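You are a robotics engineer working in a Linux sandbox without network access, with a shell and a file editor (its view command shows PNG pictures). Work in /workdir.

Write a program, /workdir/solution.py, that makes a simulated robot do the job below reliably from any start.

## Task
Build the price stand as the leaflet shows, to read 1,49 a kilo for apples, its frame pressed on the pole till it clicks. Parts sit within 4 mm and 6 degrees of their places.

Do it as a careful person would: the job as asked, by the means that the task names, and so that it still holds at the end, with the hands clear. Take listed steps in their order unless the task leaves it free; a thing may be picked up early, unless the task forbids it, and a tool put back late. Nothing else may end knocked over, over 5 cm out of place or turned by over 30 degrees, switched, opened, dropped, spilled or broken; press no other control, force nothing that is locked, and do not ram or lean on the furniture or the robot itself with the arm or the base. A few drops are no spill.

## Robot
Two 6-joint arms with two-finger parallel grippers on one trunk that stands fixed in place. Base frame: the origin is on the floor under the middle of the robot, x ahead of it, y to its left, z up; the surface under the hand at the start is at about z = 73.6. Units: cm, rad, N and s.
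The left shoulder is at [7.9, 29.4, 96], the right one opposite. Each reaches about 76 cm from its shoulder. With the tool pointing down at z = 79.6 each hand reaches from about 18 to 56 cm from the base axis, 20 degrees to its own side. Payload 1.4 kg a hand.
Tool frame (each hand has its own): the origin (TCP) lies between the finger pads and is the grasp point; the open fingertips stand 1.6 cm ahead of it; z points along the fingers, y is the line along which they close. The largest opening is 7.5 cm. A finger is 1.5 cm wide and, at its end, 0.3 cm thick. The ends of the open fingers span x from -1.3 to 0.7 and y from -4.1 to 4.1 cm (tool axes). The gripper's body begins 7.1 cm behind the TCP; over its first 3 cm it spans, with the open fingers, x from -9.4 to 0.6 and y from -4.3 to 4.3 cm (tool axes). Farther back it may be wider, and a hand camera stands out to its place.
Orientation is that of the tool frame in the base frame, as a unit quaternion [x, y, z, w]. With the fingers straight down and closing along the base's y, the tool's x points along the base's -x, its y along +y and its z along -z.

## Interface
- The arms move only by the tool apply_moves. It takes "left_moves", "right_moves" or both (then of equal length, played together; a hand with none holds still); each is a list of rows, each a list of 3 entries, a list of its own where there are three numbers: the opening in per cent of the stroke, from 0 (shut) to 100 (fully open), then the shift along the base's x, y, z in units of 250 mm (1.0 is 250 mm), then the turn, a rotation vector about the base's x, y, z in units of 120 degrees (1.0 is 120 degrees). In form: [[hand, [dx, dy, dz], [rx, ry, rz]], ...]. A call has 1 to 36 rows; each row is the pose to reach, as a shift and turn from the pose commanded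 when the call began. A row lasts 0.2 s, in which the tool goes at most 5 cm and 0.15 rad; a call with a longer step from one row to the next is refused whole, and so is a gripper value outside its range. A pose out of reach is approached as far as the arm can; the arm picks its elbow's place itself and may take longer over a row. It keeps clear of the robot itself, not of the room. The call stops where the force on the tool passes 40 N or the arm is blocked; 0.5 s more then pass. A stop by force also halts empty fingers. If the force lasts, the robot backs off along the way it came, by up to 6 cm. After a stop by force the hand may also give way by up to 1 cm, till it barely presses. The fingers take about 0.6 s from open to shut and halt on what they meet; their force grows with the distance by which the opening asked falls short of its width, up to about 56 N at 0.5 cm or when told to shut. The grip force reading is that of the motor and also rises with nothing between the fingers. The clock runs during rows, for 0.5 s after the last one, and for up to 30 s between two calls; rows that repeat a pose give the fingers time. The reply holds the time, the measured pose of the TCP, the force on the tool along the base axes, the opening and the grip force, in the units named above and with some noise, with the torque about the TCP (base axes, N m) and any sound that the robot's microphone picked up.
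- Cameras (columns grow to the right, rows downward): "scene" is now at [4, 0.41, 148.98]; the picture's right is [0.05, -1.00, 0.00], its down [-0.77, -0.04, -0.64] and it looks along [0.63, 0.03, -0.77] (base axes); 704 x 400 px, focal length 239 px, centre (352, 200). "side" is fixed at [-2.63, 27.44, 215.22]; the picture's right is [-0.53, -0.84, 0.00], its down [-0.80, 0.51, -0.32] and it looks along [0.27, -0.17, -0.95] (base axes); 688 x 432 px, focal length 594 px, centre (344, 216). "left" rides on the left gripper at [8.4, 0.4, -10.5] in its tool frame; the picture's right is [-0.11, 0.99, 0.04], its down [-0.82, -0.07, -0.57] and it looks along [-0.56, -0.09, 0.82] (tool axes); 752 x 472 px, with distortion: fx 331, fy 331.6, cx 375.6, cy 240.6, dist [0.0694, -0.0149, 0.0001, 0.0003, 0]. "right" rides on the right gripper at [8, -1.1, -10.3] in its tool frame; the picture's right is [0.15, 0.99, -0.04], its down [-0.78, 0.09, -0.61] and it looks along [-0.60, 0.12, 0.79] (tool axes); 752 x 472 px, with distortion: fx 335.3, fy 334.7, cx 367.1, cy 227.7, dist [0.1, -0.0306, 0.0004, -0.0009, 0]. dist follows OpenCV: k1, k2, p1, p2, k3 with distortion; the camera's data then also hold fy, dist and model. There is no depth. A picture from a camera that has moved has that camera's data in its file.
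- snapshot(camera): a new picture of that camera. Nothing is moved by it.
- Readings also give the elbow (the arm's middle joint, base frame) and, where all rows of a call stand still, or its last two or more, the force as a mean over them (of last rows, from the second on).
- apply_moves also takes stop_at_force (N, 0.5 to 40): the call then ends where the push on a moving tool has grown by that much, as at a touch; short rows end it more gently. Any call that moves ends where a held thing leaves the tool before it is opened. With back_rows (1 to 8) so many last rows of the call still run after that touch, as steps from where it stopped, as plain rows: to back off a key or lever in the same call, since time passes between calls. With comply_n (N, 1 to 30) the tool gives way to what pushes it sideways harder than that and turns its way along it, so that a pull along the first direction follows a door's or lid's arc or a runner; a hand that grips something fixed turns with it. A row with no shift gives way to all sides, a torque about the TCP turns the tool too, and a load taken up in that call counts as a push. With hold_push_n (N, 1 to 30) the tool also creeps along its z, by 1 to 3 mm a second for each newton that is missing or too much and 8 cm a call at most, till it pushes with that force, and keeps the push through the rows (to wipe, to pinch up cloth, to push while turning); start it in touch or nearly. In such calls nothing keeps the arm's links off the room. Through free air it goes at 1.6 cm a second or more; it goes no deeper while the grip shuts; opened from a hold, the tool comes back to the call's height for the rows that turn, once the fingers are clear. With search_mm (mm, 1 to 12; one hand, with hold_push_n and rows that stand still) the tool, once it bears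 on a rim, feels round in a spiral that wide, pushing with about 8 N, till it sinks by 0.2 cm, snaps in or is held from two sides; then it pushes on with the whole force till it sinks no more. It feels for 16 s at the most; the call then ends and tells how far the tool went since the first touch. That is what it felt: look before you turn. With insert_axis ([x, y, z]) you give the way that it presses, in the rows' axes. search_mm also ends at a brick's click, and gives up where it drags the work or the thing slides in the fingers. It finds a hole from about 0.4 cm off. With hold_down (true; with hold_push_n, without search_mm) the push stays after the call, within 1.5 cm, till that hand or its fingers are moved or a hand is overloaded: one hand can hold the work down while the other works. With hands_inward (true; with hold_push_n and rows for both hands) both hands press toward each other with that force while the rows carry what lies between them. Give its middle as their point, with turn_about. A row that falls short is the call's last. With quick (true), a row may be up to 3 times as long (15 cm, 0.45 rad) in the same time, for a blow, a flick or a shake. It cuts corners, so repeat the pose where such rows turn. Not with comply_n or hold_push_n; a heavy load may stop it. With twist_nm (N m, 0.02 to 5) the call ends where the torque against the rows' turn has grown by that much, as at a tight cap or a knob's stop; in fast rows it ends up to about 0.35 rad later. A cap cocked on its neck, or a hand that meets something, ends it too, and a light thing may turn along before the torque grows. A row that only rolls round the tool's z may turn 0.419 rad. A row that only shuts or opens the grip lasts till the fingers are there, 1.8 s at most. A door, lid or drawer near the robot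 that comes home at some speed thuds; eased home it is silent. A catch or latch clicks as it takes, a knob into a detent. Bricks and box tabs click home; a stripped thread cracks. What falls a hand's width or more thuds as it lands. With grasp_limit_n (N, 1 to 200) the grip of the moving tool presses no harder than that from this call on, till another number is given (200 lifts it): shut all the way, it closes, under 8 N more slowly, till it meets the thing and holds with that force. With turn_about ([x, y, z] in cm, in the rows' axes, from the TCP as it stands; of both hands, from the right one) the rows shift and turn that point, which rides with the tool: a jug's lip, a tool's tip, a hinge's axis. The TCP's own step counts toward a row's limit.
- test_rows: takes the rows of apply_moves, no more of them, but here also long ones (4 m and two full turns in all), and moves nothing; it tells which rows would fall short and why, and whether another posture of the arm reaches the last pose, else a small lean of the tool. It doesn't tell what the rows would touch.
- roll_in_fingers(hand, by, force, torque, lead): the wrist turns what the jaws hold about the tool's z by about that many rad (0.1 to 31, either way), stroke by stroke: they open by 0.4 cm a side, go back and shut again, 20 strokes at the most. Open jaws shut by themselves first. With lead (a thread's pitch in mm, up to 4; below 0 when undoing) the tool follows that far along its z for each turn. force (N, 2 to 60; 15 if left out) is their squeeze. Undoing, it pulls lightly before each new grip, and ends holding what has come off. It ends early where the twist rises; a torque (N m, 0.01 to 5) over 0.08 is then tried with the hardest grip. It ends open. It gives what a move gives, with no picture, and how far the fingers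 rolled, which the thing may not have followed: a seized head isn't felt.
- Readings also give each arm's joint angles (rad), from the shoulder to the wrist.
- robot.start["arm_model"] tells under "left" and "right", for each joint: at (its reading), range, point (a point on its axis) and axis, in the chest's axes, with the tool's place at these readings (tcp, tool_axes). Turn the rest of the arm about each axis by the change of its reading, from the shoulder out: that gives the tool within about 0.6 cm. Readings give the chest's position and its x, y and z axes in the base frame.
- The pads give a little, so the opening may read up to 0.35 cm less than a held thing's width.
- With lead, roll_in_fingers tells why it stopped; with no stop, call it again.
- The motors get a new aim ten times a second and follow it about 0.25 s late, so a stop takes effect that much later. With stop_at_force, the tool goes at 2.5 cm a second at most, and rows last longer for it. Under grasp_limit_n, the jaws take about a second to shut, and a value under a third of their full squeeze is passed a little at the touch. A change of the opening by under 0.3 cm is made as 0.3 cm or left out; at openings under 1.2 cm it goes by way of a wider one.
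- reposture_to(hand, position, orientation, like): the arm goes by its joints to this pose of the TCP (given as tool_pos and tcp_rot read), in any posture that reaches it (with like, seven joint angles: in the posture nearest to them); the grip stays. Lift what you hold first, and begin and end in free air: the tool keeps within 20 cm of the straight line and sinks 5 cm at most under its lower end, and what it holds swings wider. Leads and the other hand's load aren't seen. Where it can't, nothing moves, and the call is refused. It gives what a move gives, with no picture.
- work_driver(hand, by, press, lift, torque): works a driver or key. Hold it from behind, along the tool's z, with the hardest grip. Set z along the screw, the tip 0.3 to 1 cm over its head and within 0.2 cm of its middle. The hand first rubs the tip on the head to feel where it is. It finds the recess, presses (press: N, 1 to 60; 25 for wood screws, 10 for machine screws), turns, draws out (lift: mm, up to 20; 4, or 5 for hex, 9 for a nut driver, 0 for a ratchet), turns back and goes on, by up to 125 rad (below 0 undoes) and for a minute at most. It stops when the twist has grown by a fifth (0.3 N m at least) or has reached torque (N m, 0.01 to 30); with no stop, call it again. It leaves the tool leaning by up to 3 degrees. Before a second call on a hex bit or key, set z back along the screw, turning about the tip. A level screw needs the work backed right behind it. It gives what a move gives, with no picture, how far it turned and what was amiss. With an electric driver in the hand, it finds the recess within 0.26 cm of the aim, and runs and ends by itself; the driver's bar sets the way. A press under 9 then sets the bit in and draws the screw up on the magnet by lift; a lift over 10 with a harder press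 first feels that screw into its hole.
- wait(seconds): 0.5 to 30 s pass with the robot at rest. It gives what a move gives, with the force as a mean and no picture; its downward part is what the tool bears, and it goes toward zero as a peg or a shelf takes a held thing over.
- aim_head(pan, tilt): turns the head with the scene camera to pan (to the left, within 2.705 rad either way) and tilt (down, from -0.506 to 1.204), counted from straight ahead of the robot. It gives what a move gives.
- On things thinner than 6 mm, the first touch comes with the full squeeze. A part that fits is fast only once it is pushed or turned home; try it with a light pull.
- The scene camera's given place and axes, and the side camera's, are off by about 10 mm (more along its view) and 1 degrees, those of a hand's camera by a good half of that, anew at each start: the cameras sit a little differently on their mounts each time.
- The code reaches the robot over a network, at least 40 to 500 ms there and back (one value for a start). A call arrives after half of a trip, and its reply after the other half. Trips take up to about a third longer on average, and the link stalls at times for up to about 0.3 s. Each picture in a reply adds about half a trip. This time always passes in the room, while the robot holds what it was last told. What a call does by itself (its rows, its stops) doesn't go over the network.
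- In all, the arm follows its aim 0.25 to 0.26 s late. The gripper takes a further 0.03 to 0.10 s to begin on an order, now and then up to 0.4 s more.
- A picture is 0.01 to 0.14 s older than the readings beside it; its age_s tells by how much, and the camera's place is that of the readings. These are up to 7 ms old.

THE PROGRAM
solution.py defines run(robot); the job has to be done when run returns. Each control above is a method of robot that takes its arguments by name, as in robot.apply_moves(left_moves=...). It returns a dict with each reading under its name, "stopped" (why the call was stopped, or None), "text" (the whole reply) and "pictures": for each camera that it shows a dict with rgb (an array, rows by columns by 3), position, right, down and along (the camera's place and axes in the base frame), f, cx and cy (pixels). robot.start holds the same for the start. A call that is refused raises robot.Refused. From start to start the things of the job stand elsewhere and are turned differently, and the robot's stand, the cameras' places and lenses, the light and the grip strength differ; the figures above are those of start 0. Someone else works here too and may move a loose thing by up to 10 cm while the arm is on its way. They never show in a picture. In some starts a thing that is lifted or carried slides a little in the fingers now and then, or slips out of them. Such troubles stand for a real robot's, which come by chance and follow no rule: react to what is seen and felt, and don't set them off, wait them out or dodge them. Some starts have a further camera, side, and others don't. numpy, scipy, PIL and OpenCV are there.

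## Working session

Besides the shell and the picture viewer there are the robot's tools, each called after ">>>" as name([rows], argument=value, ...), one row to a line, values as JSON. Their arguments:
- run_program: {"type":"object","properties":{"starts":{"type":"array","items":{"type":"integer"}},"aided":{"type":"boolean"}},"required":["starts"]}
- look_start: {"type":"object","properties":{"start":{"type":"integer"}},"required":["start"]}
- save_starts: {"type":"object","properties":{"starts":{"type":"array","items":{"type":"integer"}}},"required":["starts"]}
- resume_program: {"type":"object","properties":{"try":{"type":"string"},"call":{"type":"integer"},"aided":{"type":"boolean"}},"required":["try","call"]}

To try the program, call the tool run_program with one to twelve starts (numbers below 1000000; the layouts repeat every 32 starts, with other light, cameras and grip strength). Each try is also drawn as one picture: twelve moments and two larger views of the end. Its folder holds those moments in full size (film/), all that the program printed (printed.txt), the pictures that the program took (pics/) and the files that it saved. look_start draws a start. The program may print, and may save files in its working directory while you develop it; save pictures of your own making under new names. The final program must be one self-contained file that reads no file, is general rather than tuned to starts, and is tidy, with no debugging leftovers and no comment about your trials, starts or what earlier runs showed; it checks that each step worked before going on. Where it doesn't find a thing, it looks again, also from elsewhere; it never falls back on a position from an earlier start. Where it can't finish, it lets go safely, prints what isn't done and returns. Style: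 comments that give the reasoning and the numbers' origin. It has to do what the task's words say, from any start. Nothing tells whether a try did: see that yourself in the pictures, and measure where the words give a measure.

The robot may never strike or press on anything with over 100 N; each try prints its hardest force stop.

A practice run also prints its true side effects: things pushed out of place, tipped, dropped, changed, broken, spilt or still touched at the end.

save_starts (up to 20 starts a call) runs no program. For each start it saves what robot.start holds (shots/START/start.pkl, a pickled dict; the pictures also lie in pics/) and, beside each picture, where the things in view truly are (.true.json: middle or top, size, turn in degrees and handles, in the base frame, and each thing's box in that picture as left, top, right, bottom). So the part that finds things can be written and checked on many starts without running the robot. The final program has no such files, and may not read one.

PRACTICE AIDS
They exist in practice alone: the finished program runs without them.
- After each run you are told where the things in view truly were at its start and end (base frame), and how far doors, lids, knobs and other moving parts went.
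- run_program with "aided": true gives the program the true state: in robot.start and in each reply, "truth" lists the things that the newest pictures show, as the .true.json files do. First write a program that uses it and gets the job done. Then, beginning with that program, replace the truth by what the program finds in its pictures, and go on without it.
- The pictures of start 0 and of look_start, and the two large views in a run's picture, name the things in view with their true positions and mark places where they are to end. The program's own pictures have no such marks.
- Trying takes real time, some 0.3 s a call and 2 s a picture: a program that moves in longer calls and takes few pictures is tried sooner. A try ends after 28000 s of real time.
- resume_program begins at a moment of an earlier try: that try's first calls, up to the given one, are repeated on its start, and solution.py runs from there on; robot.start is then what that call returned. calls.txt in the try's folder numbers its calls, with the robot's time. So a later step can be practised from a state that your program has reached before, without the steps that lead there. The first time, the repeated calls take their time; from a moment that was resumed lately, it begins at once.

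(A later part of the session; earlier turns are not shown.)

```bash
cd /workdir && ls && wc -l src/*.py dev/*.py && cat dev/build.sh dev/sum.sh && cat src/a_geom.py src/b_arm.py
```

```text
__pycache__
dev
pics
runs
shots
solution.py
src
start0
tab.py
tab2.py
   114 src/a_geom.py
   266 src/b_arm.py
   363 src/c_vision.py
   167 src/d_world.py
   198 src/e_rig.py
   177 src/g_hands.py
   148 src/h_job.py
    15 dev/an_joint.py
    15 dev/an_probe.py
    22 dev/armshape.py
    35 dev/base0.py
    77 dev/base1.py
    22 dev/bias.py
    50 dev/bundle.py
     7 dev/crop.py
     6 dev/ed.py
    15 dev/feas.py
    14 dev/feas2.py
    16 dev/fing0.py
    14 dev/fing1.py
    44 dev/fing2.py
    39 dev/geo.py
    42 dev/geo_board.py
    17 dev/geo_foot.py
    44 dev/geo_frame.py
    95 dev/harness.py
    22 dev/kin.py
     9 dev/ks.py
    15 dev/lib.py
    12 dev/mont.py
     7 dev/quiet.py
    27 dev/replay.py
     9 dev/showdata.py
    20 dev/stiff.py
     7 dev/top.py
     9 dev/truthworld.py
     8 dev/x_1.py
    20 dev/x_2.py
    15 dev/x_3.py
    13 dev/x_4.py
     8 dev/x_5.py
    10 dev/x_6.py
    14 dev/x_data.py
    22 dev/x_probe.py
  2269 total
#!/bin/bash
# build.sh [harness]: solution.py = sources (+ a development harness)
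cd /workdir; cat src/*.py $@ > solution.py; python3 -m py_compile solution.py && wc -l solution.py
#!/bin/bash
cd /workdir; date
for d in runs/$1*; do echo -n "${d#runs/}: "; grep -E "^(=====|height|[0-9]|station|TROUBLE|\w+Error|Not done)|NOTE" $d/log.txt | sed -E 's/([0-9]\.[0-9]{2})[0-9]+/\1/g; s/height over rim/rim/; s/height/h/; s/===== (tile )?/|/; s/ +/ /g' | grep -v "heard: snap" | cut -c1-200 | tr '\n' ' '; echo; done
import contextlib
import itertools

import cv2
import numpy as np
from scipy.spatial import ConvexHull
from scipy.spatial.transform import Rotation

# ------------------------------------------------------------------ geometry
# Lengths are in cm, angles in rad, and a pose is a 4 x 4 matrix. Most helpers
# take whole stacks of them, since the planners try many at once.

rad = np.radians
norm = np.linalg.norm
UP = np.array([0.0, 0.0, 1.0])


def vec(*x):
    return np.array(x, float)


def unit(v):
    return np.asarray(v, float) / np.maximum(norm(v, axis=-1, keepdims=True), 1e-12)


def wrap(a, period=2 * np.pi):
    return (a + period / 2) % period - period / 2


def pose(R=np.eye(3), p=(0, 0, 0)):
    M = np.zeros(np.broadcast_shapes(np.shape(R)[:-2], np.shape(p)[:-1]) + (4, 4))
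    M[..., :3, :3], M[..., :3, 3], M[..., 3, 3] = R, p, 1
    return M


def shift(x, y, z):
    return pose(p=np.stack(np.broadcast_arrays(x, y, z), axis=-1))


def spin(axis, angle):
    c, s, i, j = np.cos(angle), np.sin(angle), (axis + 1) % 3, (axis + 2) % 3
    M = np.tile(np.eye(4), np.shape(angle) + (1, 1))
    M[..., i, i], M[..., j, j], M[..., j, i], M[..., i, j] = c, c, s, -s
    return M


def rx(angle):
    return spin(0, angle)


def ry(angle):
    return spin(1, angle)


def rz(angle):
    return spin(2, angle)


def turn(v, about=(0, 0, 0)):
    """The turn by a rotation vector about a point."""
    R = cv2.Rodrigues(np.asarray(v, float))[0]
    return pose(R, about - R @ about)


def inv(M):
    R = np.swapaxes(M[..., :3, :3], -1, -2)
    return pose(R, -(R @ M[..., :3, 3:])[..., 0])


def apply(M, points):
    """Points carried by a pose; a stack of poses gives a stack of point lists."""
    moved = np.asarray(points, float) @ np.swapaxes(M[..., :3, :3], -1, -2)
    return moved + (M[..., None, :3, 3] if M.ndim > 2 else M[:3, 3])


def twist(M):
    """Shift and rotation vector of a pose as six numbers."""
    return np.concatenate([M[..., :3, 3], Rotation.from_matrix(M[..., :3, :3]).as_rotvec()], axis=-1)


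def untwist(x):
    return pose(turn(x[3:])[:3, :3], x[:3])


def apart(A, B):
    """Distance and angle between two poses."""
    x = twist(inv(A) @ B)
    return norm(x[..., :3], axis=-1), norm(x[..., 3:], axis=-1)


def straight(A, B, step=1.0):
    """Poses on the straight way from A to B, about `step` apart, without A."""
    distance, angle = apart(A, B)
    n = int(max(distance, 25 * angle) / step) + 1
    return np.array([A @ untwist(twist(inv(A) @ B) * k / n) for k in range(1, n + 1)])


def yaw_of(M):
    return np.arctan2(M[..., 1, 0], M[..., 0, 0])


def grid(*axes):
    """Every combination of the values, as one array for each axis."""
    return [a.ravel().astype(float) for a in np.meshgrid(*axes, indexing="ij")]


def adjoint(M):
    """Carries a small shift and turn from M's axes into those of its parent."""
    A = np.zeros((6, 6))
    A[:3, :3] = A[3:, 3:] = M[:3, :3]
    A[:3, 3:] = np.cross(M[:3, 3], M[:3, :3].T).T
    return A


# ------------------------------------------------------------------ the arms
# Link lengths and joint ranges are those of robot.start["arm_model"], counted
# from the upright arm: base turn, shoulder, elbow, wrist pitch, yaw and roll.

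SHOULDER = {"left": vec(6, 30, 96), "right": vec(6, -30, 96)}
UPPER, FORE, CRANK = 26.4, np.hypot(6, 24.5), np.arctan2(6, 24.5)
WRIST, TCP = 7.4, vec(4.4, 0, 16.63)
LOWEST = vec(-2.0, -1.536, CRANK + 0.1, -1.536, -1.536, -2.059)
HIGHEST = vec(2.0, 2.059, 3.054, 1.536, 1.536, 2.059)
STROKE = 7.5
DOWN = ry(np.pi)
# Each joint is a spring with dry friction: it rests about LAG short of its aim,
# and cannot step less than STICK. SPRING is its stiffness in N cm per rad.
LAG = vec(0.0105, 0.031, 0.017, 0.024, 0.023, 0.017)
STICK = 0.004
SPRING = vec(8000, 8000, 8000, 1000, 1000, 1000)
# The readings are the motors'. By the cameras, a link trails its motor by FLEX of
# the motor's own lag, and by PLAY where gravity doesn't take the backlash up.
FLEX, PLAY = 0.07, vec(0.0025, 0, 0, 0.001, 0.0015, 0.0015)


class Trouble(Exception):
    """A step did not work; the text tells why."""


def links(side, q):
    """Poses of upper arm, forearm, wrist link and tool."""
    a, b, c, d, e, f = np.moveaxis(q, -1, 0)
    upper = shift(*SHOULDER[side]) @ rz(a) @ shift(2, 0, 0) @ ry(b)
    fore = upper @ shift(0, 0, UPPER) @ ry(c)
    wrist = fore @ shift(-6, 0, 24.5) @ ry(d)
    return upper, fore, wrist, wrist @ shift(0, 0, WRIST) @ rx(e) @ rz(f) @ shift(*TCP)


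def forward(side, q):
    return links(side, q)[3]


def inverse(side, M):
    """Joint angles for a tool pose, and their slack: how far they stay from the
    joints' ends and from the stretched arm, in cm of the tool's way."""
    x, y, z = np.moveaxis(M[..., :3, 3] - M[..., :3, :3] @ TCP - SHOULDER[side], -1, 0)
    a = np.arctan2(y, x)
    N = rz(-a) @ M
    pitch = np.arctan2(N[..., 0, 2], N[..., 2, 2]) % (2 * np.pi)
    out, up = np.hypot(x, y) - 2 - WRIST * np.sin(pitch), z - WRIST * np.cos(pitch)
    bend = np.arccos(np.clip((out ** 2 + up ** 2 - UPPER ** 2 - FORE ** 2) / (2 * UPPER * FORE), -1, 1))
    b = np.arctan2(out, up) - np.arctan2(FORE * np.sin(bend), UPPER + FORE * np.cos(bend))
    q = np.stack([a, b, bend + CRANK, pitch - b - bend - CRANK, -np.arcsin(np.clip(N[..., 1, 2], -1, 1)),
                  np.arctan2(N[..., 1, 0], N[..., 1, 1])], axis=-1)
    room = 20 * (np.minimum(q - LOWEST, HIGHEST - q) - LAG)
    room[..., 2] = np.minimum(UPPER + FORE - 0.15 - np.hypot(out, up), 20 * (HIGHEST[2] - q[..., 2]))
    return q, room.min(-1)


def finger_corners(width):
    """One finger as two convex pieces, measured in the hand camera's pictures:
    x, thickness behind the pad and z in the tool's axes."""
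    waist = [[0.76, 0, -1.4], [0.76, 0.62, -1.4], [-2.9, 0, -1.4], [-2.9, 0.4, -1.4]]
    tip = [[x, y, 1.57] for x in (-0.55, 0.55) for y in (0, 0.28)] + [[-1.8, 0, 0.15], [-1.8, 0.3, 0.15]]
    root = [[0.92, 2.1, -5.1], [0.8, 2.4, -7], [0.8, 0, -7], [-6.6, 0, -7], [-6.6, 1.5, -7]]
    return [np.array(piece + waist) + [0, width / 2, 0] for piece in (tip, root)]


# Balls (x, y, z, radius) that cover the links, sized from the head camera's
# pictures with up to 1 cm to spare. A finger's y counts from its pad.
LINK_BALLS = [[[0, 0, 13, 5], [0, 0, 20, 5.5]],
              [[-2, 0, 0, 7.5], [-6, 0, 7, 5.5], [-6, 0, 13, 5], [-6, 0, 19, 5]],
              [[0, 0, 0, 5.5], [0, 0, WRIST, 5], [-4.3, 0, WRIST, 5.2]]]
BODY_BALLS = [[-4.4, 0, -13, 4.5]] + [[x, y, -9.6, 3.2] for x in (-1.8, -7) for y in (-2, 2)]
FINGER_BALLS = [[0.3, 0.1, 1.35, 0.27], [-0.35, 0.1, 1.35, 0.27], [0.3, 0.15, 0.5, 0.35], [-1.1, 0.1, 0.5, 0.35],
                [0.3, 0.25, -0.6, 0.4], [-0.9, 0.2, -0.6, 0.4], [-2, 0.2, -0.6, 0.4],
                [0.3, 0.45, -2, 0.55], [-1.2, 0.4, -2, 0.55], [-2.7, 0.4, -2, 0.55],
                [0, 0.8, -3.6, 0.85], [-1.7, 0.7, -3.6, 0.85], [-3.5, 0.6, -3.6, 0.85],
                [-0.4, 1.3, -5.7, 1.3], [-2.8, 1.2, -5.7, 1.3], [-5, 1.1, -5.7, 1.3],
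                [-0.8, 1.2, -8, 1.7], [-4.2, 1.2, -8, 1.7], [-7.5, 1.2, -8, 1.7]]


def placed(M, balls):
    balls = np.asarray(balls, float)
    centres = apply(M, balls[:, :3])
    return np.concatenate([centres, np.broadcast_to(balls[:, 3:], centres.shape[:-1] + (1,))], axis=-1)


class Arm:
    """One arm: what it was told, where it reads to be and where it truly is."""

    def __init__(self, robot, side):
        self.robot, self.side = robot, side
        self.aim, self.opening = self.motors(robot.start), STROKE
        self.read(robot.start)
        self.lag = np.array([-LAG, LAG])    # for moving down and up; learned as it goes
        self.mount = inv(forward(side, self.q)) @ camera_pose(robot.start["pictures"][side])
        self.error = np.eye(4)              # the true tool in the axes of the read one
        self.checked = None                 # the read pose at which the error was last seen
        self.held, self.in_hand = None, None    # a part's name, and its pose in the tool's axes
        self.grasp = None                   # the tool's planned pose in that part's axes
        self.load = 0                       # that part's weight, N
        self.astray = False                 # whether the robot may hold another aim than self.aim

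    def motors(self, reply):
        R = Rotation.from_quat(reply[self.side + "_tcp_rot"]).as_matrix()
        return inverse(self.side, pose(R, reply[self.side + "_tool_pos"]))[0]

    def read(self, reply):
        lead = self.aim - self.motors(reply)
        self.q = self.aim - (1 + FLEX) * lead - PLAY * np.clip(1.5 * lead / LAG, -1, 1)
        self.width = reply[self.side + "_width"]

    @property
    def tool(self):
        return forward(self.side, self.q) @ self.error

    @property
    def camera(self):
        return self.tool @ self.mount

    @property
    def doubt(self):
        """How much of the readings' error may be new since it was last seen."""
        if self.checked is None:
            return 1.0
        distance, angle = apart(self.checked, forward(self.side, self.q))
        return min(0.2 + distance / 25 + angle / 0.8, 1.0)

    def squared(self):
        """The held part's pose in the tool, put flat between the pads."""
        off = inv(self.in_hand @ self.grasp)
        return inv(self.grasp @ shift(off[0, 3], 0, off[2, 3]) @ ry(np.arctan2(off[0, 2], off[2, 2])))

    def joints(self, tool):
        return inverse(self.side, tool @ inv(self.error))

    def hand(self, tool, width, load=()):
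        """The hand's balls at a tool pose, with those of a load in the tool's axes."""
        lens = apply(self.mount, [0, 0, -0.8])
        parts = [placed(tool, [*BODY_BALLS, [*lens, 2.6], [*(lens + [0, 0, -10]) / 2, 1.5], *load])]
        parts += [placed(tool @ shift(0, s * width / 2, 0), np.array(FINGER_BALLS) * [1, s, 1, 1]) for s in (1, -1)]
        return np.concatenate(parts, axis=-2)

    def balls(self, q, width, load=()):
        """Nine balls for the links, seven for the hand's body, then the rest."""
        *arm, tool = links(self.side, q)
        parts = [placed(M, balls) for M, balls in zip(arm, LINK_BALLS)]
        return np.concatenate(parts + [self.hand(tool @ self.error, width, load)], axis=-2)

    def send(self, aims, **options):
        """Plays joint aims as rows, split where they would be too long, and
        returns the sounds that were heard."""
        rows, heard = [self.aim], ""
        for aim in np.clip(aims, LOWEST + 0.003, HIGHEST - 0.003):
            distance, angle = apart(forward(self.side, rows[-1]), forward(self.side, aim))
            rows += list(np.linspace(rows[-1], aim, int(max(distance / 4.2, angle / 0.13)) + 2)[1:])
        for first in range(1, len(rows), 36):
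            start, goals = forward(self.side, self.aim), forward(self.side, np.array(rows[first:first + 36]))
            shifts, turns = (goals - start)[:, :3, 3] / 25, twist(goals @ inv(start))[:, 3:] / rad(120)
            moves = [[100 * self.opening / STROKE, s.tolist(), t.tolist()] for s, t in zip(shifts, turns)]
            reply = self.robot.apply_moves(**{self.side + "_moves": moves}, **options)
            self.aim, heard = rows[first:first + 36][-1], heard + str(reply.get("heard", ""))
            self.read(reply)
            # A stop, or a row that falls short, changes the pose from which rows count.
            self.astray |= bool(reply["stopped"]) or "out of reach" in reply["text"]
            if self.astray:
                short = reply["stopped"] or np.abs(self.aim - self.q).max() > 0.2
                self.command(self.motors(reply) if short else self.aim, reply)
                if short:
                    raise Trouble(f"the {self.side} arm was stopped ({reply['stopped'] or 'out of reach'})")
        return heard

    def command(self, aim, reply):
        """Sets the commanded pose outright, close to where the arm is."""
        self.aim = np.clip(aim, LOWEST + 0.01, HIGHEST - 0.01)
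        M = forward(self.side, self.aim)
        with contextlib.suppress(self.robot.Refused):
            reply = self.robot.reposture_to(hand=self.side, position=M[:3, 3].tolist(), like=reply[self.side + "_joint angles"],
                                            orientation=Rotation.from_matrix(M[:3, :3]).as_quat().tolist())
            self.astray = False
        self.read(reply)

    def bend(self, q, force):
        """How far the aims must lead for the tool to push upward with that force."""
        levers = (forward(self.side, q + 1e-4 * np.eye(6)) - forward(self.side, q))[:, 2, 3] / 1e-4
        return force * levers / SPRING

    def follow(self, path, free=True):
        """Takes the joints along a path. Each aim leads by its joint's lag, and a
        joint with next to nothing to do is left stuck. A move through free air
        shows the lags anew."""
        aims, at, way = [], self.q.copy(), np.zeros(6, int)
        lead = np.clip(self.aim - at - self.bend(at, self.load), *(0.7 * self.lag + 0.3 * self.lag[::-1]))
        for q in path:
            moves = np.abs(q - at) > 0.75 * STICK
            rising = (q > at).astype(int)
            lead = np.where(moves, self.lag[rising, range(6)], lead)
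            if not aims:    # take up the slack first, so that all joints start together
                aims.append(at + 0.8 * lead + self.bend(at, self.load))
            at, way = np.where(moves, q, at), np.where(moves, 2 * rising - 1, way)
            aims.append(at + lead + self.bend(q, self.load))
        heard = self.send(aims + aims[-1:])
        if free and not self.load:
            for j in np.flatnonzero(way):
                self.lag[int(way[j] > 0), j] += 0.5 * np.clip(at[j] - self.q[j], -0.015, 0.015)
            self.lag = np.clip(self.lag, [-2 * LAG, 0 * LAG], [0 * LAG, 2 * LAG])
        return heard

    def press(self, force):
        """Pushes straight down with that force and lets up again."""
        bend, eased = self.bend(self.q, -force), self.lag.mean(0)
        lead = np.where(np.abs(bend) > STICK, self.lag[(bend > 0).astype(int), range(6)], eased)
        return self.send([self.q + lead + share * bend for share in (0, 0.25, 0.5, 0.75, 1, 1, 1, 1, 0.5)]
                         + [self.q + eased] * 2)

    def travel(self, corners):
        """Goes straight in joint space from corner to corner, easing in and out."""
        path = []
        for a, b in zip([self.q] + corners, corners):
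            poses = forward(self.side, np.linspace(a, b, 9))
            distance, angle = apart(poses[:-1], poses[1:])
            n = int(np.maximum(distance / 2.5, angle / 0.09).sum()) + 2
            path += [a + (b - a) * (1 - np.cos(np.pi * k / n)) / 2 for k in range(1, n + 1)]
        self.follow(path)

    def trace(self, corners, step, free=False):
        """Moves the true tool along straight lines from pose to pose."""
        path, slack = self.joints(np.concatenate([straight(a, b, step) for a, b in zip([self.tool] + corners, corners)]))
        if slack[-1] < -0.8:
            raise Trouble(f"the {self.side} hand can't reach that far")
        return self.follow(path, free)

    def line(self, tool, step=1.0):
        """A straight move through free air."""
        self.trace([tool], step, free=True)

    def settle(self, tool, tolerance, at=np.eye(4)):
        """Brings the tool within a tolerance: three lengths and three angles, of
        the pose `at` that rides on it. Stuck joints stay put exactly, so each try
        moves only the set of joints that promises the least miss, counting 2 mrad
        of scatter for every joint that moves."""
        for _ in range(5):
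            back = inv(self.tool @ at)
            miss = twist(back @ tool @ at) / tolerance
            if norm(miss) < 1:
                return
            J = (twist(back @ forward(self.side, self.q + 1e-4 * np.eye(6)) @ self.error @ at) / tolerance).T / 1e-4
            options = [(miss @ miss, np.zeros(6))]
            for chosen in map(np.array, itertools.product((False, True), repeat=6)):
                step = np.zeros(6)
                step[chosen] = np.linalg.lstsq(J[:, chosen], miss, rcond=None)[0]
                inside = (self.q + step > LOWEST + LAG) & (self.q + step < HIGHEST - LAG)
                if np.all((np.abs(step) > STICK)[chosen]) and np.all(inside[chosen]):
                    options.append((np.sum((J @ step - miss) ** 2) + np.sum((0.002 * J[:, chosen]) ** 2), step))
            step = min(options, key=lambda option: option[0])[1]
            if not step.any():
                return
            self.follow([self.q + step])

    def grip(self, opening):
        self.opening = float(np.clip(opening, 0, STROKE))
        self.follow([self.q])


def camera_pose(picture):
    U, _, V = np.linalg.svd(np.stack([picture[k] for k in ("right", "down", "along")], axis=1))
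    return pose(U @ V, picture["position"])
```

```bash
cd /workdir && cat src/c_vision.py
```

```text
# ------------------------------------------------------------- edge fitting

class Shape:
    """A rigid thing made of boxes (x0, x1, y0, y1, z0, z1, rounding), with
    points along the edges that the boxes really form together."""

    def __init__(self, boxes, scale=1.0, step=0.4):
        boxes = np.array(boxes, float) * scale
        self.lo, self.hi = boxes[:, 0:6:2], boxes[:, 1:6:2]
        eye, found = np.eye(3), []
        for k, (lo, hi) in enumerate(zip(self.lo, self.hi)):
            for a in range(3):
                b, c = (a + 1) % 3, (a + 2) % 3
                length = hi[a] - lo[a]
                # Long edges are sampled thinly, so that short ones count too.
                n = int(np.ceil(min(length / step, 2.2 * np.sqrt(length / step))))
                for sb, sc in ((-1, -1), (-1, 1), (1, -1), (1, 1)):
                    u = np.tile((1 + sb * eye[b] + sc * eye[c]) / 2, (n, 1))
                    u[:, a] = (np.arange(n) + 0.5) / n
                    found.append(np.c_[np.full(n, k), u,
                                       np.tile(np.r_[eye[a], sb * eye[b], sc * eye[c]], (n, 1))])
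        found = np.vstack(found)
        k, u = found[:, 0].astype(int), found[:, 1:4]
        points = self.lo[k] + u * (self.hi[k] - self.lo[k])
        n1, n2 = found[:, 7:10], found[:, 10:13]
        # An outer edge has solid in one of the four quadrants round it only.
        keep = ~np.any([self.holds(points + 0.02 * (i * n1 + j * n2))
                        for i, j in ((1, 1), (1, -1), (-1, 1))], axis=0)
        self.box, self.u = k[keep], u[keep]
        self.points, self.tangents = points[keep], found[keep, 4:7]
        self.n1, self.n2, self.round = n1[keep], n2[keep], boxes[k[keep], 6]
        self.middle = (self.lo.min(0) + self.hi.max(0)) / 2

    def holds(self, points):
        p = points[:, None]
        return np.any(np.all((p > self.lo) & (p < self.hi), axis=2), axis=1)

    def hides(self, eye, points, margin=0.0):
        """Which of the points lie behind the boxes, seen from the eye."""
        ray = points - eye
        ray = np.where(np.abs(ray) < 1e-9, 1e-9, ray)[:, None]
        a, b = (self.lo - margin - eye) / ray, (self.hi + margin - eye) / ray
        enter, leave = np.minimum(a, b).max(2), np.maximum(a, b).min(2)
        return np.any((enter < leave) & (enter < 1) & (leave > 0), axis=1)

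    def edges(self, eye):
        """Visible edge points, their tangents, weights and numbers. An outline
        lies where the line of sight grazes the rounding; a crease between two
        visible faces is fainter and counts less."""
        sight = eye - self.points
        sight /= norm(sight, axis=1)[:, None]
        f1, f2 = np.sum(sight * self.n1, 1), np.sum(sight * self.n2, 1)
        outline = (f1 > 0) != (f2 > 0)
        both = self.n1 + self.n2
        out = np.abs(f2)[:, None] * self.n1 + np.abs(f1)[:, None] * self.n2
        out = np.where(outline[:, None], out, both)
        out /= np.maximum(norm(out, axis=1), 1e-9)[:, None]
        points = self.points + self.round[:, None] * (out - both)
        i = np.flatnonzero(outline | (np.minimum(f1, f2) > 0.12))
        i = i[~self.hides(eye, self.points[i] + 0.01 * both[i])]
        weight = np.where(outline[i], 1.0, np.where(self.round[i] > 0.1, 0.1, 0.5))
        return points[i], self.tangents[i], weight, i


class Outline:
    """Polylines in space that are always in plain view."""

    def __init__(self, lines, step=0.15):
        parts = []
        for line in lines:
            for a, b in zip(line, line[1:]):
                n = int(np.clip(norm(b - a) / step, 2, 14))
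                t = (np.arange(n)[:, None] + 1) / (n + 1)
                parts.append(np.c_[a + t * (b - a), np.tile(unit(b - a), (n, 1))])
        self.points, self.tangents = np.hsplit(np.vstack(parts), 2)
        self.middle = self.points.mean(0)

    def hides(self, eye, points, margin=0.0):
        return np.zeros(len(points), bool)

    def edges(self, eye):
        return self.points, self.tangents, np.ones(len(self.points)), np.arange(len(self.points))


class Solid:
    """The convex hull of some corners; it only hides things."""

    def __init__(self, corners):
        self.planes = ConvexHull(corners).equations

    def hides(self, eye, points, margin=0.0):
        outside, closing = self.planes @ np.r_[eye, 1] - margin, (eye - points) @ self.planes[:, :3].T
        t = outside / np.where(np.abs(closing) < 1e-9, 1e-9, closing)
        return np.where(closing > -1e-9, t, 0).max(1).clip(0) < np.where(closing > -1e-9, 1, t).min(1).clip(None, 1)


class Balls:
    """Balls (x, y, z, radius); they only hide things."""

    def __init__(self, balls):
        self.balls = np.asarray(balls, float)

    def hides(self, eye, points, margin=0.0):
        ray, to = points - eye, self.balls[:, :3] - eye
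        t = np.clip(ray @ to.T / np.sum(ray ** 2, axis=1)[:, None], 0, 1)
        return np.any(norm(t[..., None] * ray[:, None] - to, axis=2) < self.balls[:, 3] + margin, axis=1)


class View:
    """A picture freed of distortion, with its gradients."""

    def __init__(self, picture):
        self.focal = vec(picture["f"], picture.get("fy", picture["f"]))
        self.centre = vec(picture["cx"], picture["cy"])
        self.rgb = np.ascontiguousarray(picture["rgb"])
        self.height, self.width = self.rgb.shape[:2]
        self.free = np.zeros((self.height, self.width), np.uint8)
        self.free[3:-3, 3:-3] = 1
        if "dist" in picture:
            K = np.eye(3)
            K[[0, 1], [0, 1]], K[:2, 2] = self.focal, self.centre
            maps = cv2.initUndistortRectifyMap(K, np.asarray(picture["dist"], float), None, K,
                                               (self.width, self.height), cv2.CV_32FC1)
            self.rgb = cv2.remap(self.rgb, *maps, cv2.INTER_CUBIC, borderMode=cv2.BORDER_REPLICATE)
            self.free = cv2.remap(self.free, *maps, cv2.INTER_NEAREST)
        # Gradients are taken relative to the local brightness, so that edges on
        # dark parts count, whatever the exposure.
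        image = cv2.GaussianBlur(self.rgb.astype(np.float32), (0, 0), 0.6)
        level = cv2.GaussianBlur(image.mean(2), (0, 0), 5)[..., None] + 0.25 * image.mean()
        self.gx = cv2.Sobel(image, cv2.CV_32F, 1, 0) / (8 * level)
        self.gy = cv2.Sobel(image, cv2.CV_32F, 0, 1) / (8 * level)
        self.maps = {}

    def project(self, points):
        """Pixels of points given in the camera's axes."""
        return points[..., :2] / np.maximum(points[..., 2:], 0.5) * self.focal + self.centre

    def rays(self, pixels):
        flat = (np.asarray(pixels, float) - self.centre) / self.focal
        return np.concatenate([flat, np.ones_like(flat[..., :1])], axis=-1)

    def usable(self, pixels):
        x = np.clip(np.round(pixels[..., 0]), 0, self.width - 1).astype(int)
        y = np.clip(np.round(pixels[..., 1]), 0, self.height - 1).astype(int)
        return self.free[y, x] > 0

    def sample(self, image, pixels):
        pixels = pixels.astype(np.float32)
        return cv2.remap(image, pixels[..., 0], pixels[..., 1], cv2.INTER_LINEAR)

    def profile(self, pixels, normals, reach):
        """Edge strength along each normal, in half pixels out to the reach."""
        steps = np.arange(-2 * reach - 1, 2 * reach + 2) / 2
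        along = np.c_[-normals[:, 1], normals[:, 0]]
        line = pixels[:, None] + steps[None, :, None] * normals[:, None]
        gx, gy = (sum(self.sample(g, line + k * along[:, None]) for k in (-1.5, 0, 1.5)) / 3
                  for g in (self.gx, self.gy))
        nx, ny = normals[:, 0, None, None], normals[:, 1, None, None]
        across, askew = norm(gx * nx + gy * ny, axis=2), norm(gy * nx - gx * ny, axis=2)
        return steps, np.maximum(across - askew, 0) * self.usable(line)

    def edge_maps(self, spread):
        """For 12 directions, how well an edge within `spread` px matches."""
        if spread not in self.maps:
            gx, gy = (cv2.GaussianBlur(g, (0, 0), 0.8) for g in (self.gx, self.gy))
            xx, xy, yy = (gx * gx).sum(2), (gx * gy).sum(2), (gy * gy).sum(2)
            size, angle = np.sqrt(xx + yy), np.arctan2(2 * xy, xx - yy) / 2
            good = size ** 2 / (size ** 2 + (2 * EDGE) ** 2) * self.free
            maps = []
            for k in range(12):
                m = good * np.exp(-(wrap(angle - k * np.pi / 12, np.pi) / 0.25) ** 2)
                m = cv2.dilate(m.astype(np.float32), np.ones((spread | 1, spread | 1), np.uint8))
                m = cv2.GaussianBlur(m, (0, 0), spread / 2)
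                maps.append(np.where(self.free > 0, m, 0.2).astype(np.float32))
            self.maps[spread] = np.stack(maps)
        return self.maps[spread]


EDGE = 0.025    # relative gradient of a faint but real edge; grain stays under half of it


class Fit:
    """Least squares over the poses of cameras and things. Edges seen in the
    pictures and soft ties between poses (what the readings say) pull on them."""

    def __init__(self):
        self.poses = {"base": np.eye(4)}
        self.views, self.bodies, self.ties, self.blocks = {}, {}, [], []
        self.found = {}

    def add_view(self, name, view, M):
        self.views[name], self.poses[name] = view, M

    def add_body(self, name, shape, M, on=None, views=None):
        """A thing to look for. With `on` it rides rigidly on that other pose."""
        self.bodies[name] = (shape, on or name, inv(self.poses[on]) @ M if on else np.eye(4), views)
        if not on:
            self.poses[name] = M

    def add_block(self, shape, M, margin, on="base", views=None):
        """A thing that only hides others."""
        self.blocks.append((shape, on, inv(self.poses[on]) @ M, margin, views))

    def tie(self, a, b, sigma, relative=None, at=None):
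        """Holds b near its pose relative to a: sigma is three lengths and three
        angles, in b's axes or in those of the pose `at` that rides on b."""
        relative = inv(self.poses[a]) @ self.poses[b] if relative is None else relative
        weight = np.diag(1 / np.asarray(sigma, float))
        self.ties.append((a, b, inv(relative), weight if at is None else weight @ adjoint(inv(at))))

    def place(self, name):
        if name in self.bodies:
            return self.poses[self.bodies[name][1]] @ self.bodies[name][2]
        return self.poses[name]

    def visible(self, v, name, M=None):
        """Edge points of a body in a view: in its carrier's and the camera's
        axes, pixels, normals, weights and numbers."""
        view, camera = self.views[v], self.poses[v]
        shape, _, offset, _ = self.bodies[name]
        M = self.place(name) if M is None else M
        points, tangents, weight, index = shape.edges(apply(inv(M), camera[:3, 3]))
        seen = inv(camera) @ M
        local = apply(seen, points)
        pixels = view.project(local)
        step = view.project(local + 0.05 * tangents @ seen[:3, :3].T) - pixels
        length = norm(step, axis=1)
        # An edge that points almost at the camera has no direction in the picture.
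        keep = view.usable(pixels) & (local[:, 2] > 2) & (length * local[:, 2] > 0.0125 * view.focal[0])
        others = [(b[0], self.place(n), 0.04) for n, b in self.bodies.items()
                  if n != name and (b[3] is None or v in b[3])]
        others += [(b[0], self.poses[b[1]] @ b[2], b[3]) for b in self.blocks if b[4] is None or v in b[4]]
        for other, at, margin in others:
            i = np.flatnonzero(keep)
            into = inv(at)
            keep[i] = ~other.hides(apply(into, camera[:3, 3]), apply(into @ M, points[i]), margin)
        normals = np.c_[-step[:, 1], step[:, 0]] / np.maximum(length, 1e-9)[:, None]
        return [x[keep] for x in (apply(offset, points), local, pixels, normals, weight, index)]

    def rate(self, name, poses, spread=3):
        """How well a body's edges match at each of many poses that show it from
        much the same side as its present one."""
        shape, _, offset, views = self.bodies[name]
        hits, total = np.zeros(len(poses)), 8
        for v in views or self.views:
            view = self.views[v]
            points, _, _, _, weight, index = self.visible(v, name)
            every = len(points) // 120 + 1
            points, weight, index = apply(inv(offset), points[::every]), weight[::every], index[::every]
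            seen = inv(self.poses[v]) @ poses
            pixels = view.project(apply(seen, points))
            step = view.project(apply(seen, points + 0.05 * shape.tangents[index])) - pixels
            k = np.round(np.arctan2(step[..., 0], -step[..., 1]) * 12 / np.pi).astype(int) % 12
            x, y = np.moveaxis(np.clip(pixels + 0.5, 0, [view.width - 1, view.height - 1]).astype(int), -1, 0)
            hits, total = hits + view.edge_maps(spread)[k, y, x] @ weight, total + weight.sum()
        return hits / total

    def match(self, reach):
        """Pairs each visible edge point with the likeliest edge on its normal."""
        self.found = {}
        for v, view in self.views.items():
            for name, (_, _, _, views) in self.bodies.items():
                if views is not None and v not in views:
                    continue
                points, _, pixels, normals, weight, index = self.visible(v, name)
                if not len(points):
                    continue
                steps, s = view.profile(pixels, normals, reach)
                peak = (s[:, 1:-1] >= s[:, :-2]) & (s[:, 1:-1] > s[:, 2:]) & (s[:, 1:-1] > 0.4 * EDGE)
                good = s[:, 1:-1] / (s[:, 1:-1] + 2 * EDGE)
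                k = np.argmax(peak * good * np.exp(-(steps[1:-1] / reach) ** 2), axis=1)
                i = np.arange(len(k))
                a, b, c = s[i, k], s[i, k + 1], s[i, k + 2]
                offset = steps[k + 1] + np.clip((a - c) / np.minimum(a - 2 * b + c, -1e-9), -1, 1) / 4
                strength = peak[i, k] * b ** 2 / (b ** 2 + EDGE ** 2)
                self.found[v, name] = dict(points=points, normals=normals, weight=weight, index=index,
                                           target=pixels + offset[:, None] * normals,
                                           strength=strength, miss=-offset)

    def solve(self, reaches=(6, 4, 3, 2, 2)):
        names = [n for n in self.poses if n != "base"]
        slot = {n: slice(6 * i, 6 * i + 6) for i, n in enumerate(names)}
        for reach in reaches:
            self.match(reach)
            for soft in (reach / 2, reach / 3, reach / 4):
                H, g = 1e-6 * np.eye(6 * len(names)), np.zeros(6 * len(names))
                for residual, jacobians in self.terms(soft):
                    jacobians = [(slot[n], J) for n, J in jacobians if n in slot]
                    for i, Ji in jacobians:
                        g[i] += Ji.T @ residual
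                        for j, Jj in jacobians:
                            H[i, j] += Ji.T @ Jj
                step = -np.linalg.solve(H, g)
                for n in names:
                    self.poses[n] = self.poses[n] @ untwist(step[slot[n]])
        return self

    def terms(self, soft):
        for a, b, back, weight in self.ties:
            relative = inv(self.poses[a]) @ self.poses[b]
            yield weight @ twist(back @ relative), [(b, weight), (a, -weight @ adjoint(inv(relative)))]
        for (v, name), m in self.found.items():
            view, carrier = self.views[v], self.bodies[name][1]
            seen = inv(self.poses[v]) @ self.poses[carrier]
            local = apply(seen, m["points"])
            m["miss"] = np.sum((view.project(local) - m["target"]) * m["normals"], axis=1)
            # Neighbouring points err alike, so each counts as if 1 px uncertain.
            w = np.sqrt(m["weight"] * m["strength"]) / (1 + (m["miss"] / (1.5 * soft)) ** 2)
            z = np.maximum(local[:, 2:], 0.5)
            d = m["normals"] * view.focal / z
            d = np.c_[d, -np.sum(d * local[:, :2], axis=1) / z[:, 0]] * w[:, None]
            e = d @ seen[:3, :3]
            yield w * m["miss"], [(v, -np.c_[d, np.cross(local, d)]),
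                                  (carrier, np.c_[e, np.cross(m["points"], e)])]

    def quality(self, name=None, view=None):
        """Share of the visible edge points that have an edge within about a
        pixel, and their weighted number."""
        ms = [m for (v, n), m in self.found.items() if name in (None, n) and view in (None, v)]
        total = sum(m["weight"].sum() for m in ms)
        hits = sum(np.sum(m["weight"] * m["strength"] * np.exp(-m["miss"] ** 2)) for m in ms)
        return hits / max(total, 8), total


def search(fit, v, names, doubt, rng, best):
    """Coarse search for the camera's true pose. It is swung at random round what
    it sees, each such try is slid across the picture, and the slide becomes a turn."""
    view, camera, hits = fit.views[v], fit.poses[v], []
    seen = [fit.visible(v, n) for n in names]
    local, normals, weight = (np.concatenate([s[k] for s in seen]) for k in (1, 3, 4))
    if len(local) < 8:
        return []
    every, reach = len(local) // 150 + 1, int(10 + 40 * doubt)
    local, normals, weight = local[::every], normals[::every], weight[::every]
    k = np.round(np.arctan2(normals[:, 1], normals[:, 0]) * 12 / np.pi).astype(int) % 12
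    maps, slides, middle = view.edge_maps(5), np.arange(-reach, reach + 1, 2), local.mean(0)
    for size in np.linspace(0, 1.3, int(20 + 80 * doubt)) ** 0.5:
        x = size * doubt * rng.normal(size=4)
        change = shift(*0.7 * x[3] * unit(middle)) @ turn(0.04 * x[:3], middle)
        pixels = view.project(apply(inv(change), local))
        # A turn of the camera moves the picture's rim farther than its middle.
        gain = 1 + view.rays(pixels)[:, :2] ** 2
        x = np.clip(pixels[:, :1] + gain[:, :1] * slides + 0.5, 0, view.width - 1).astype(int)
        y = np.clip(pixels[:, 1:] + gain[:, 1:] * slides + 0.5, 0, view.height - 1).astype(int)
        score = np.tensordot(weight / weight.sum(), maps[k[:, None, None], y[:, :, None], x[:, None, :]], 1)
        score -= 0.05 * (slides[:, None] ** 2 + slides ** 2) / reach ** 2
        i, j = np.unravel_index(score.argmax(), score.shape)
        hits.append((score[i, j], camera @ change @ turn([slides[i] / view.focal[1], -slides[j] / view.focal[0], 0])))
    return [M for _, M in sorted(hits, key=lambda hit: -hit[0])[:best]]


def best_of(fit, starts, reaches=(6, 4, 3, 2), names=(None,)):
    """Solves the fit from several sets of first guesses and keeps the best."""
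    origin, results = dict(fit.poses), []
    for guess in starts or [{}]:
        fit.poses = {**origin, **guess}
        fit.solve(reaches)
        strain = sum(r @ r for (r, _), _ in zip(fit.terms(1), fit.ties))
        results.append((np.mean([fit.quality(n)[0] for n in names]) - 0.003 * strain, dict(fit.poses)))
    fit.poses = max(results, key=lambda r: r[0])[1]
    return fit.solve((2, 2))
```

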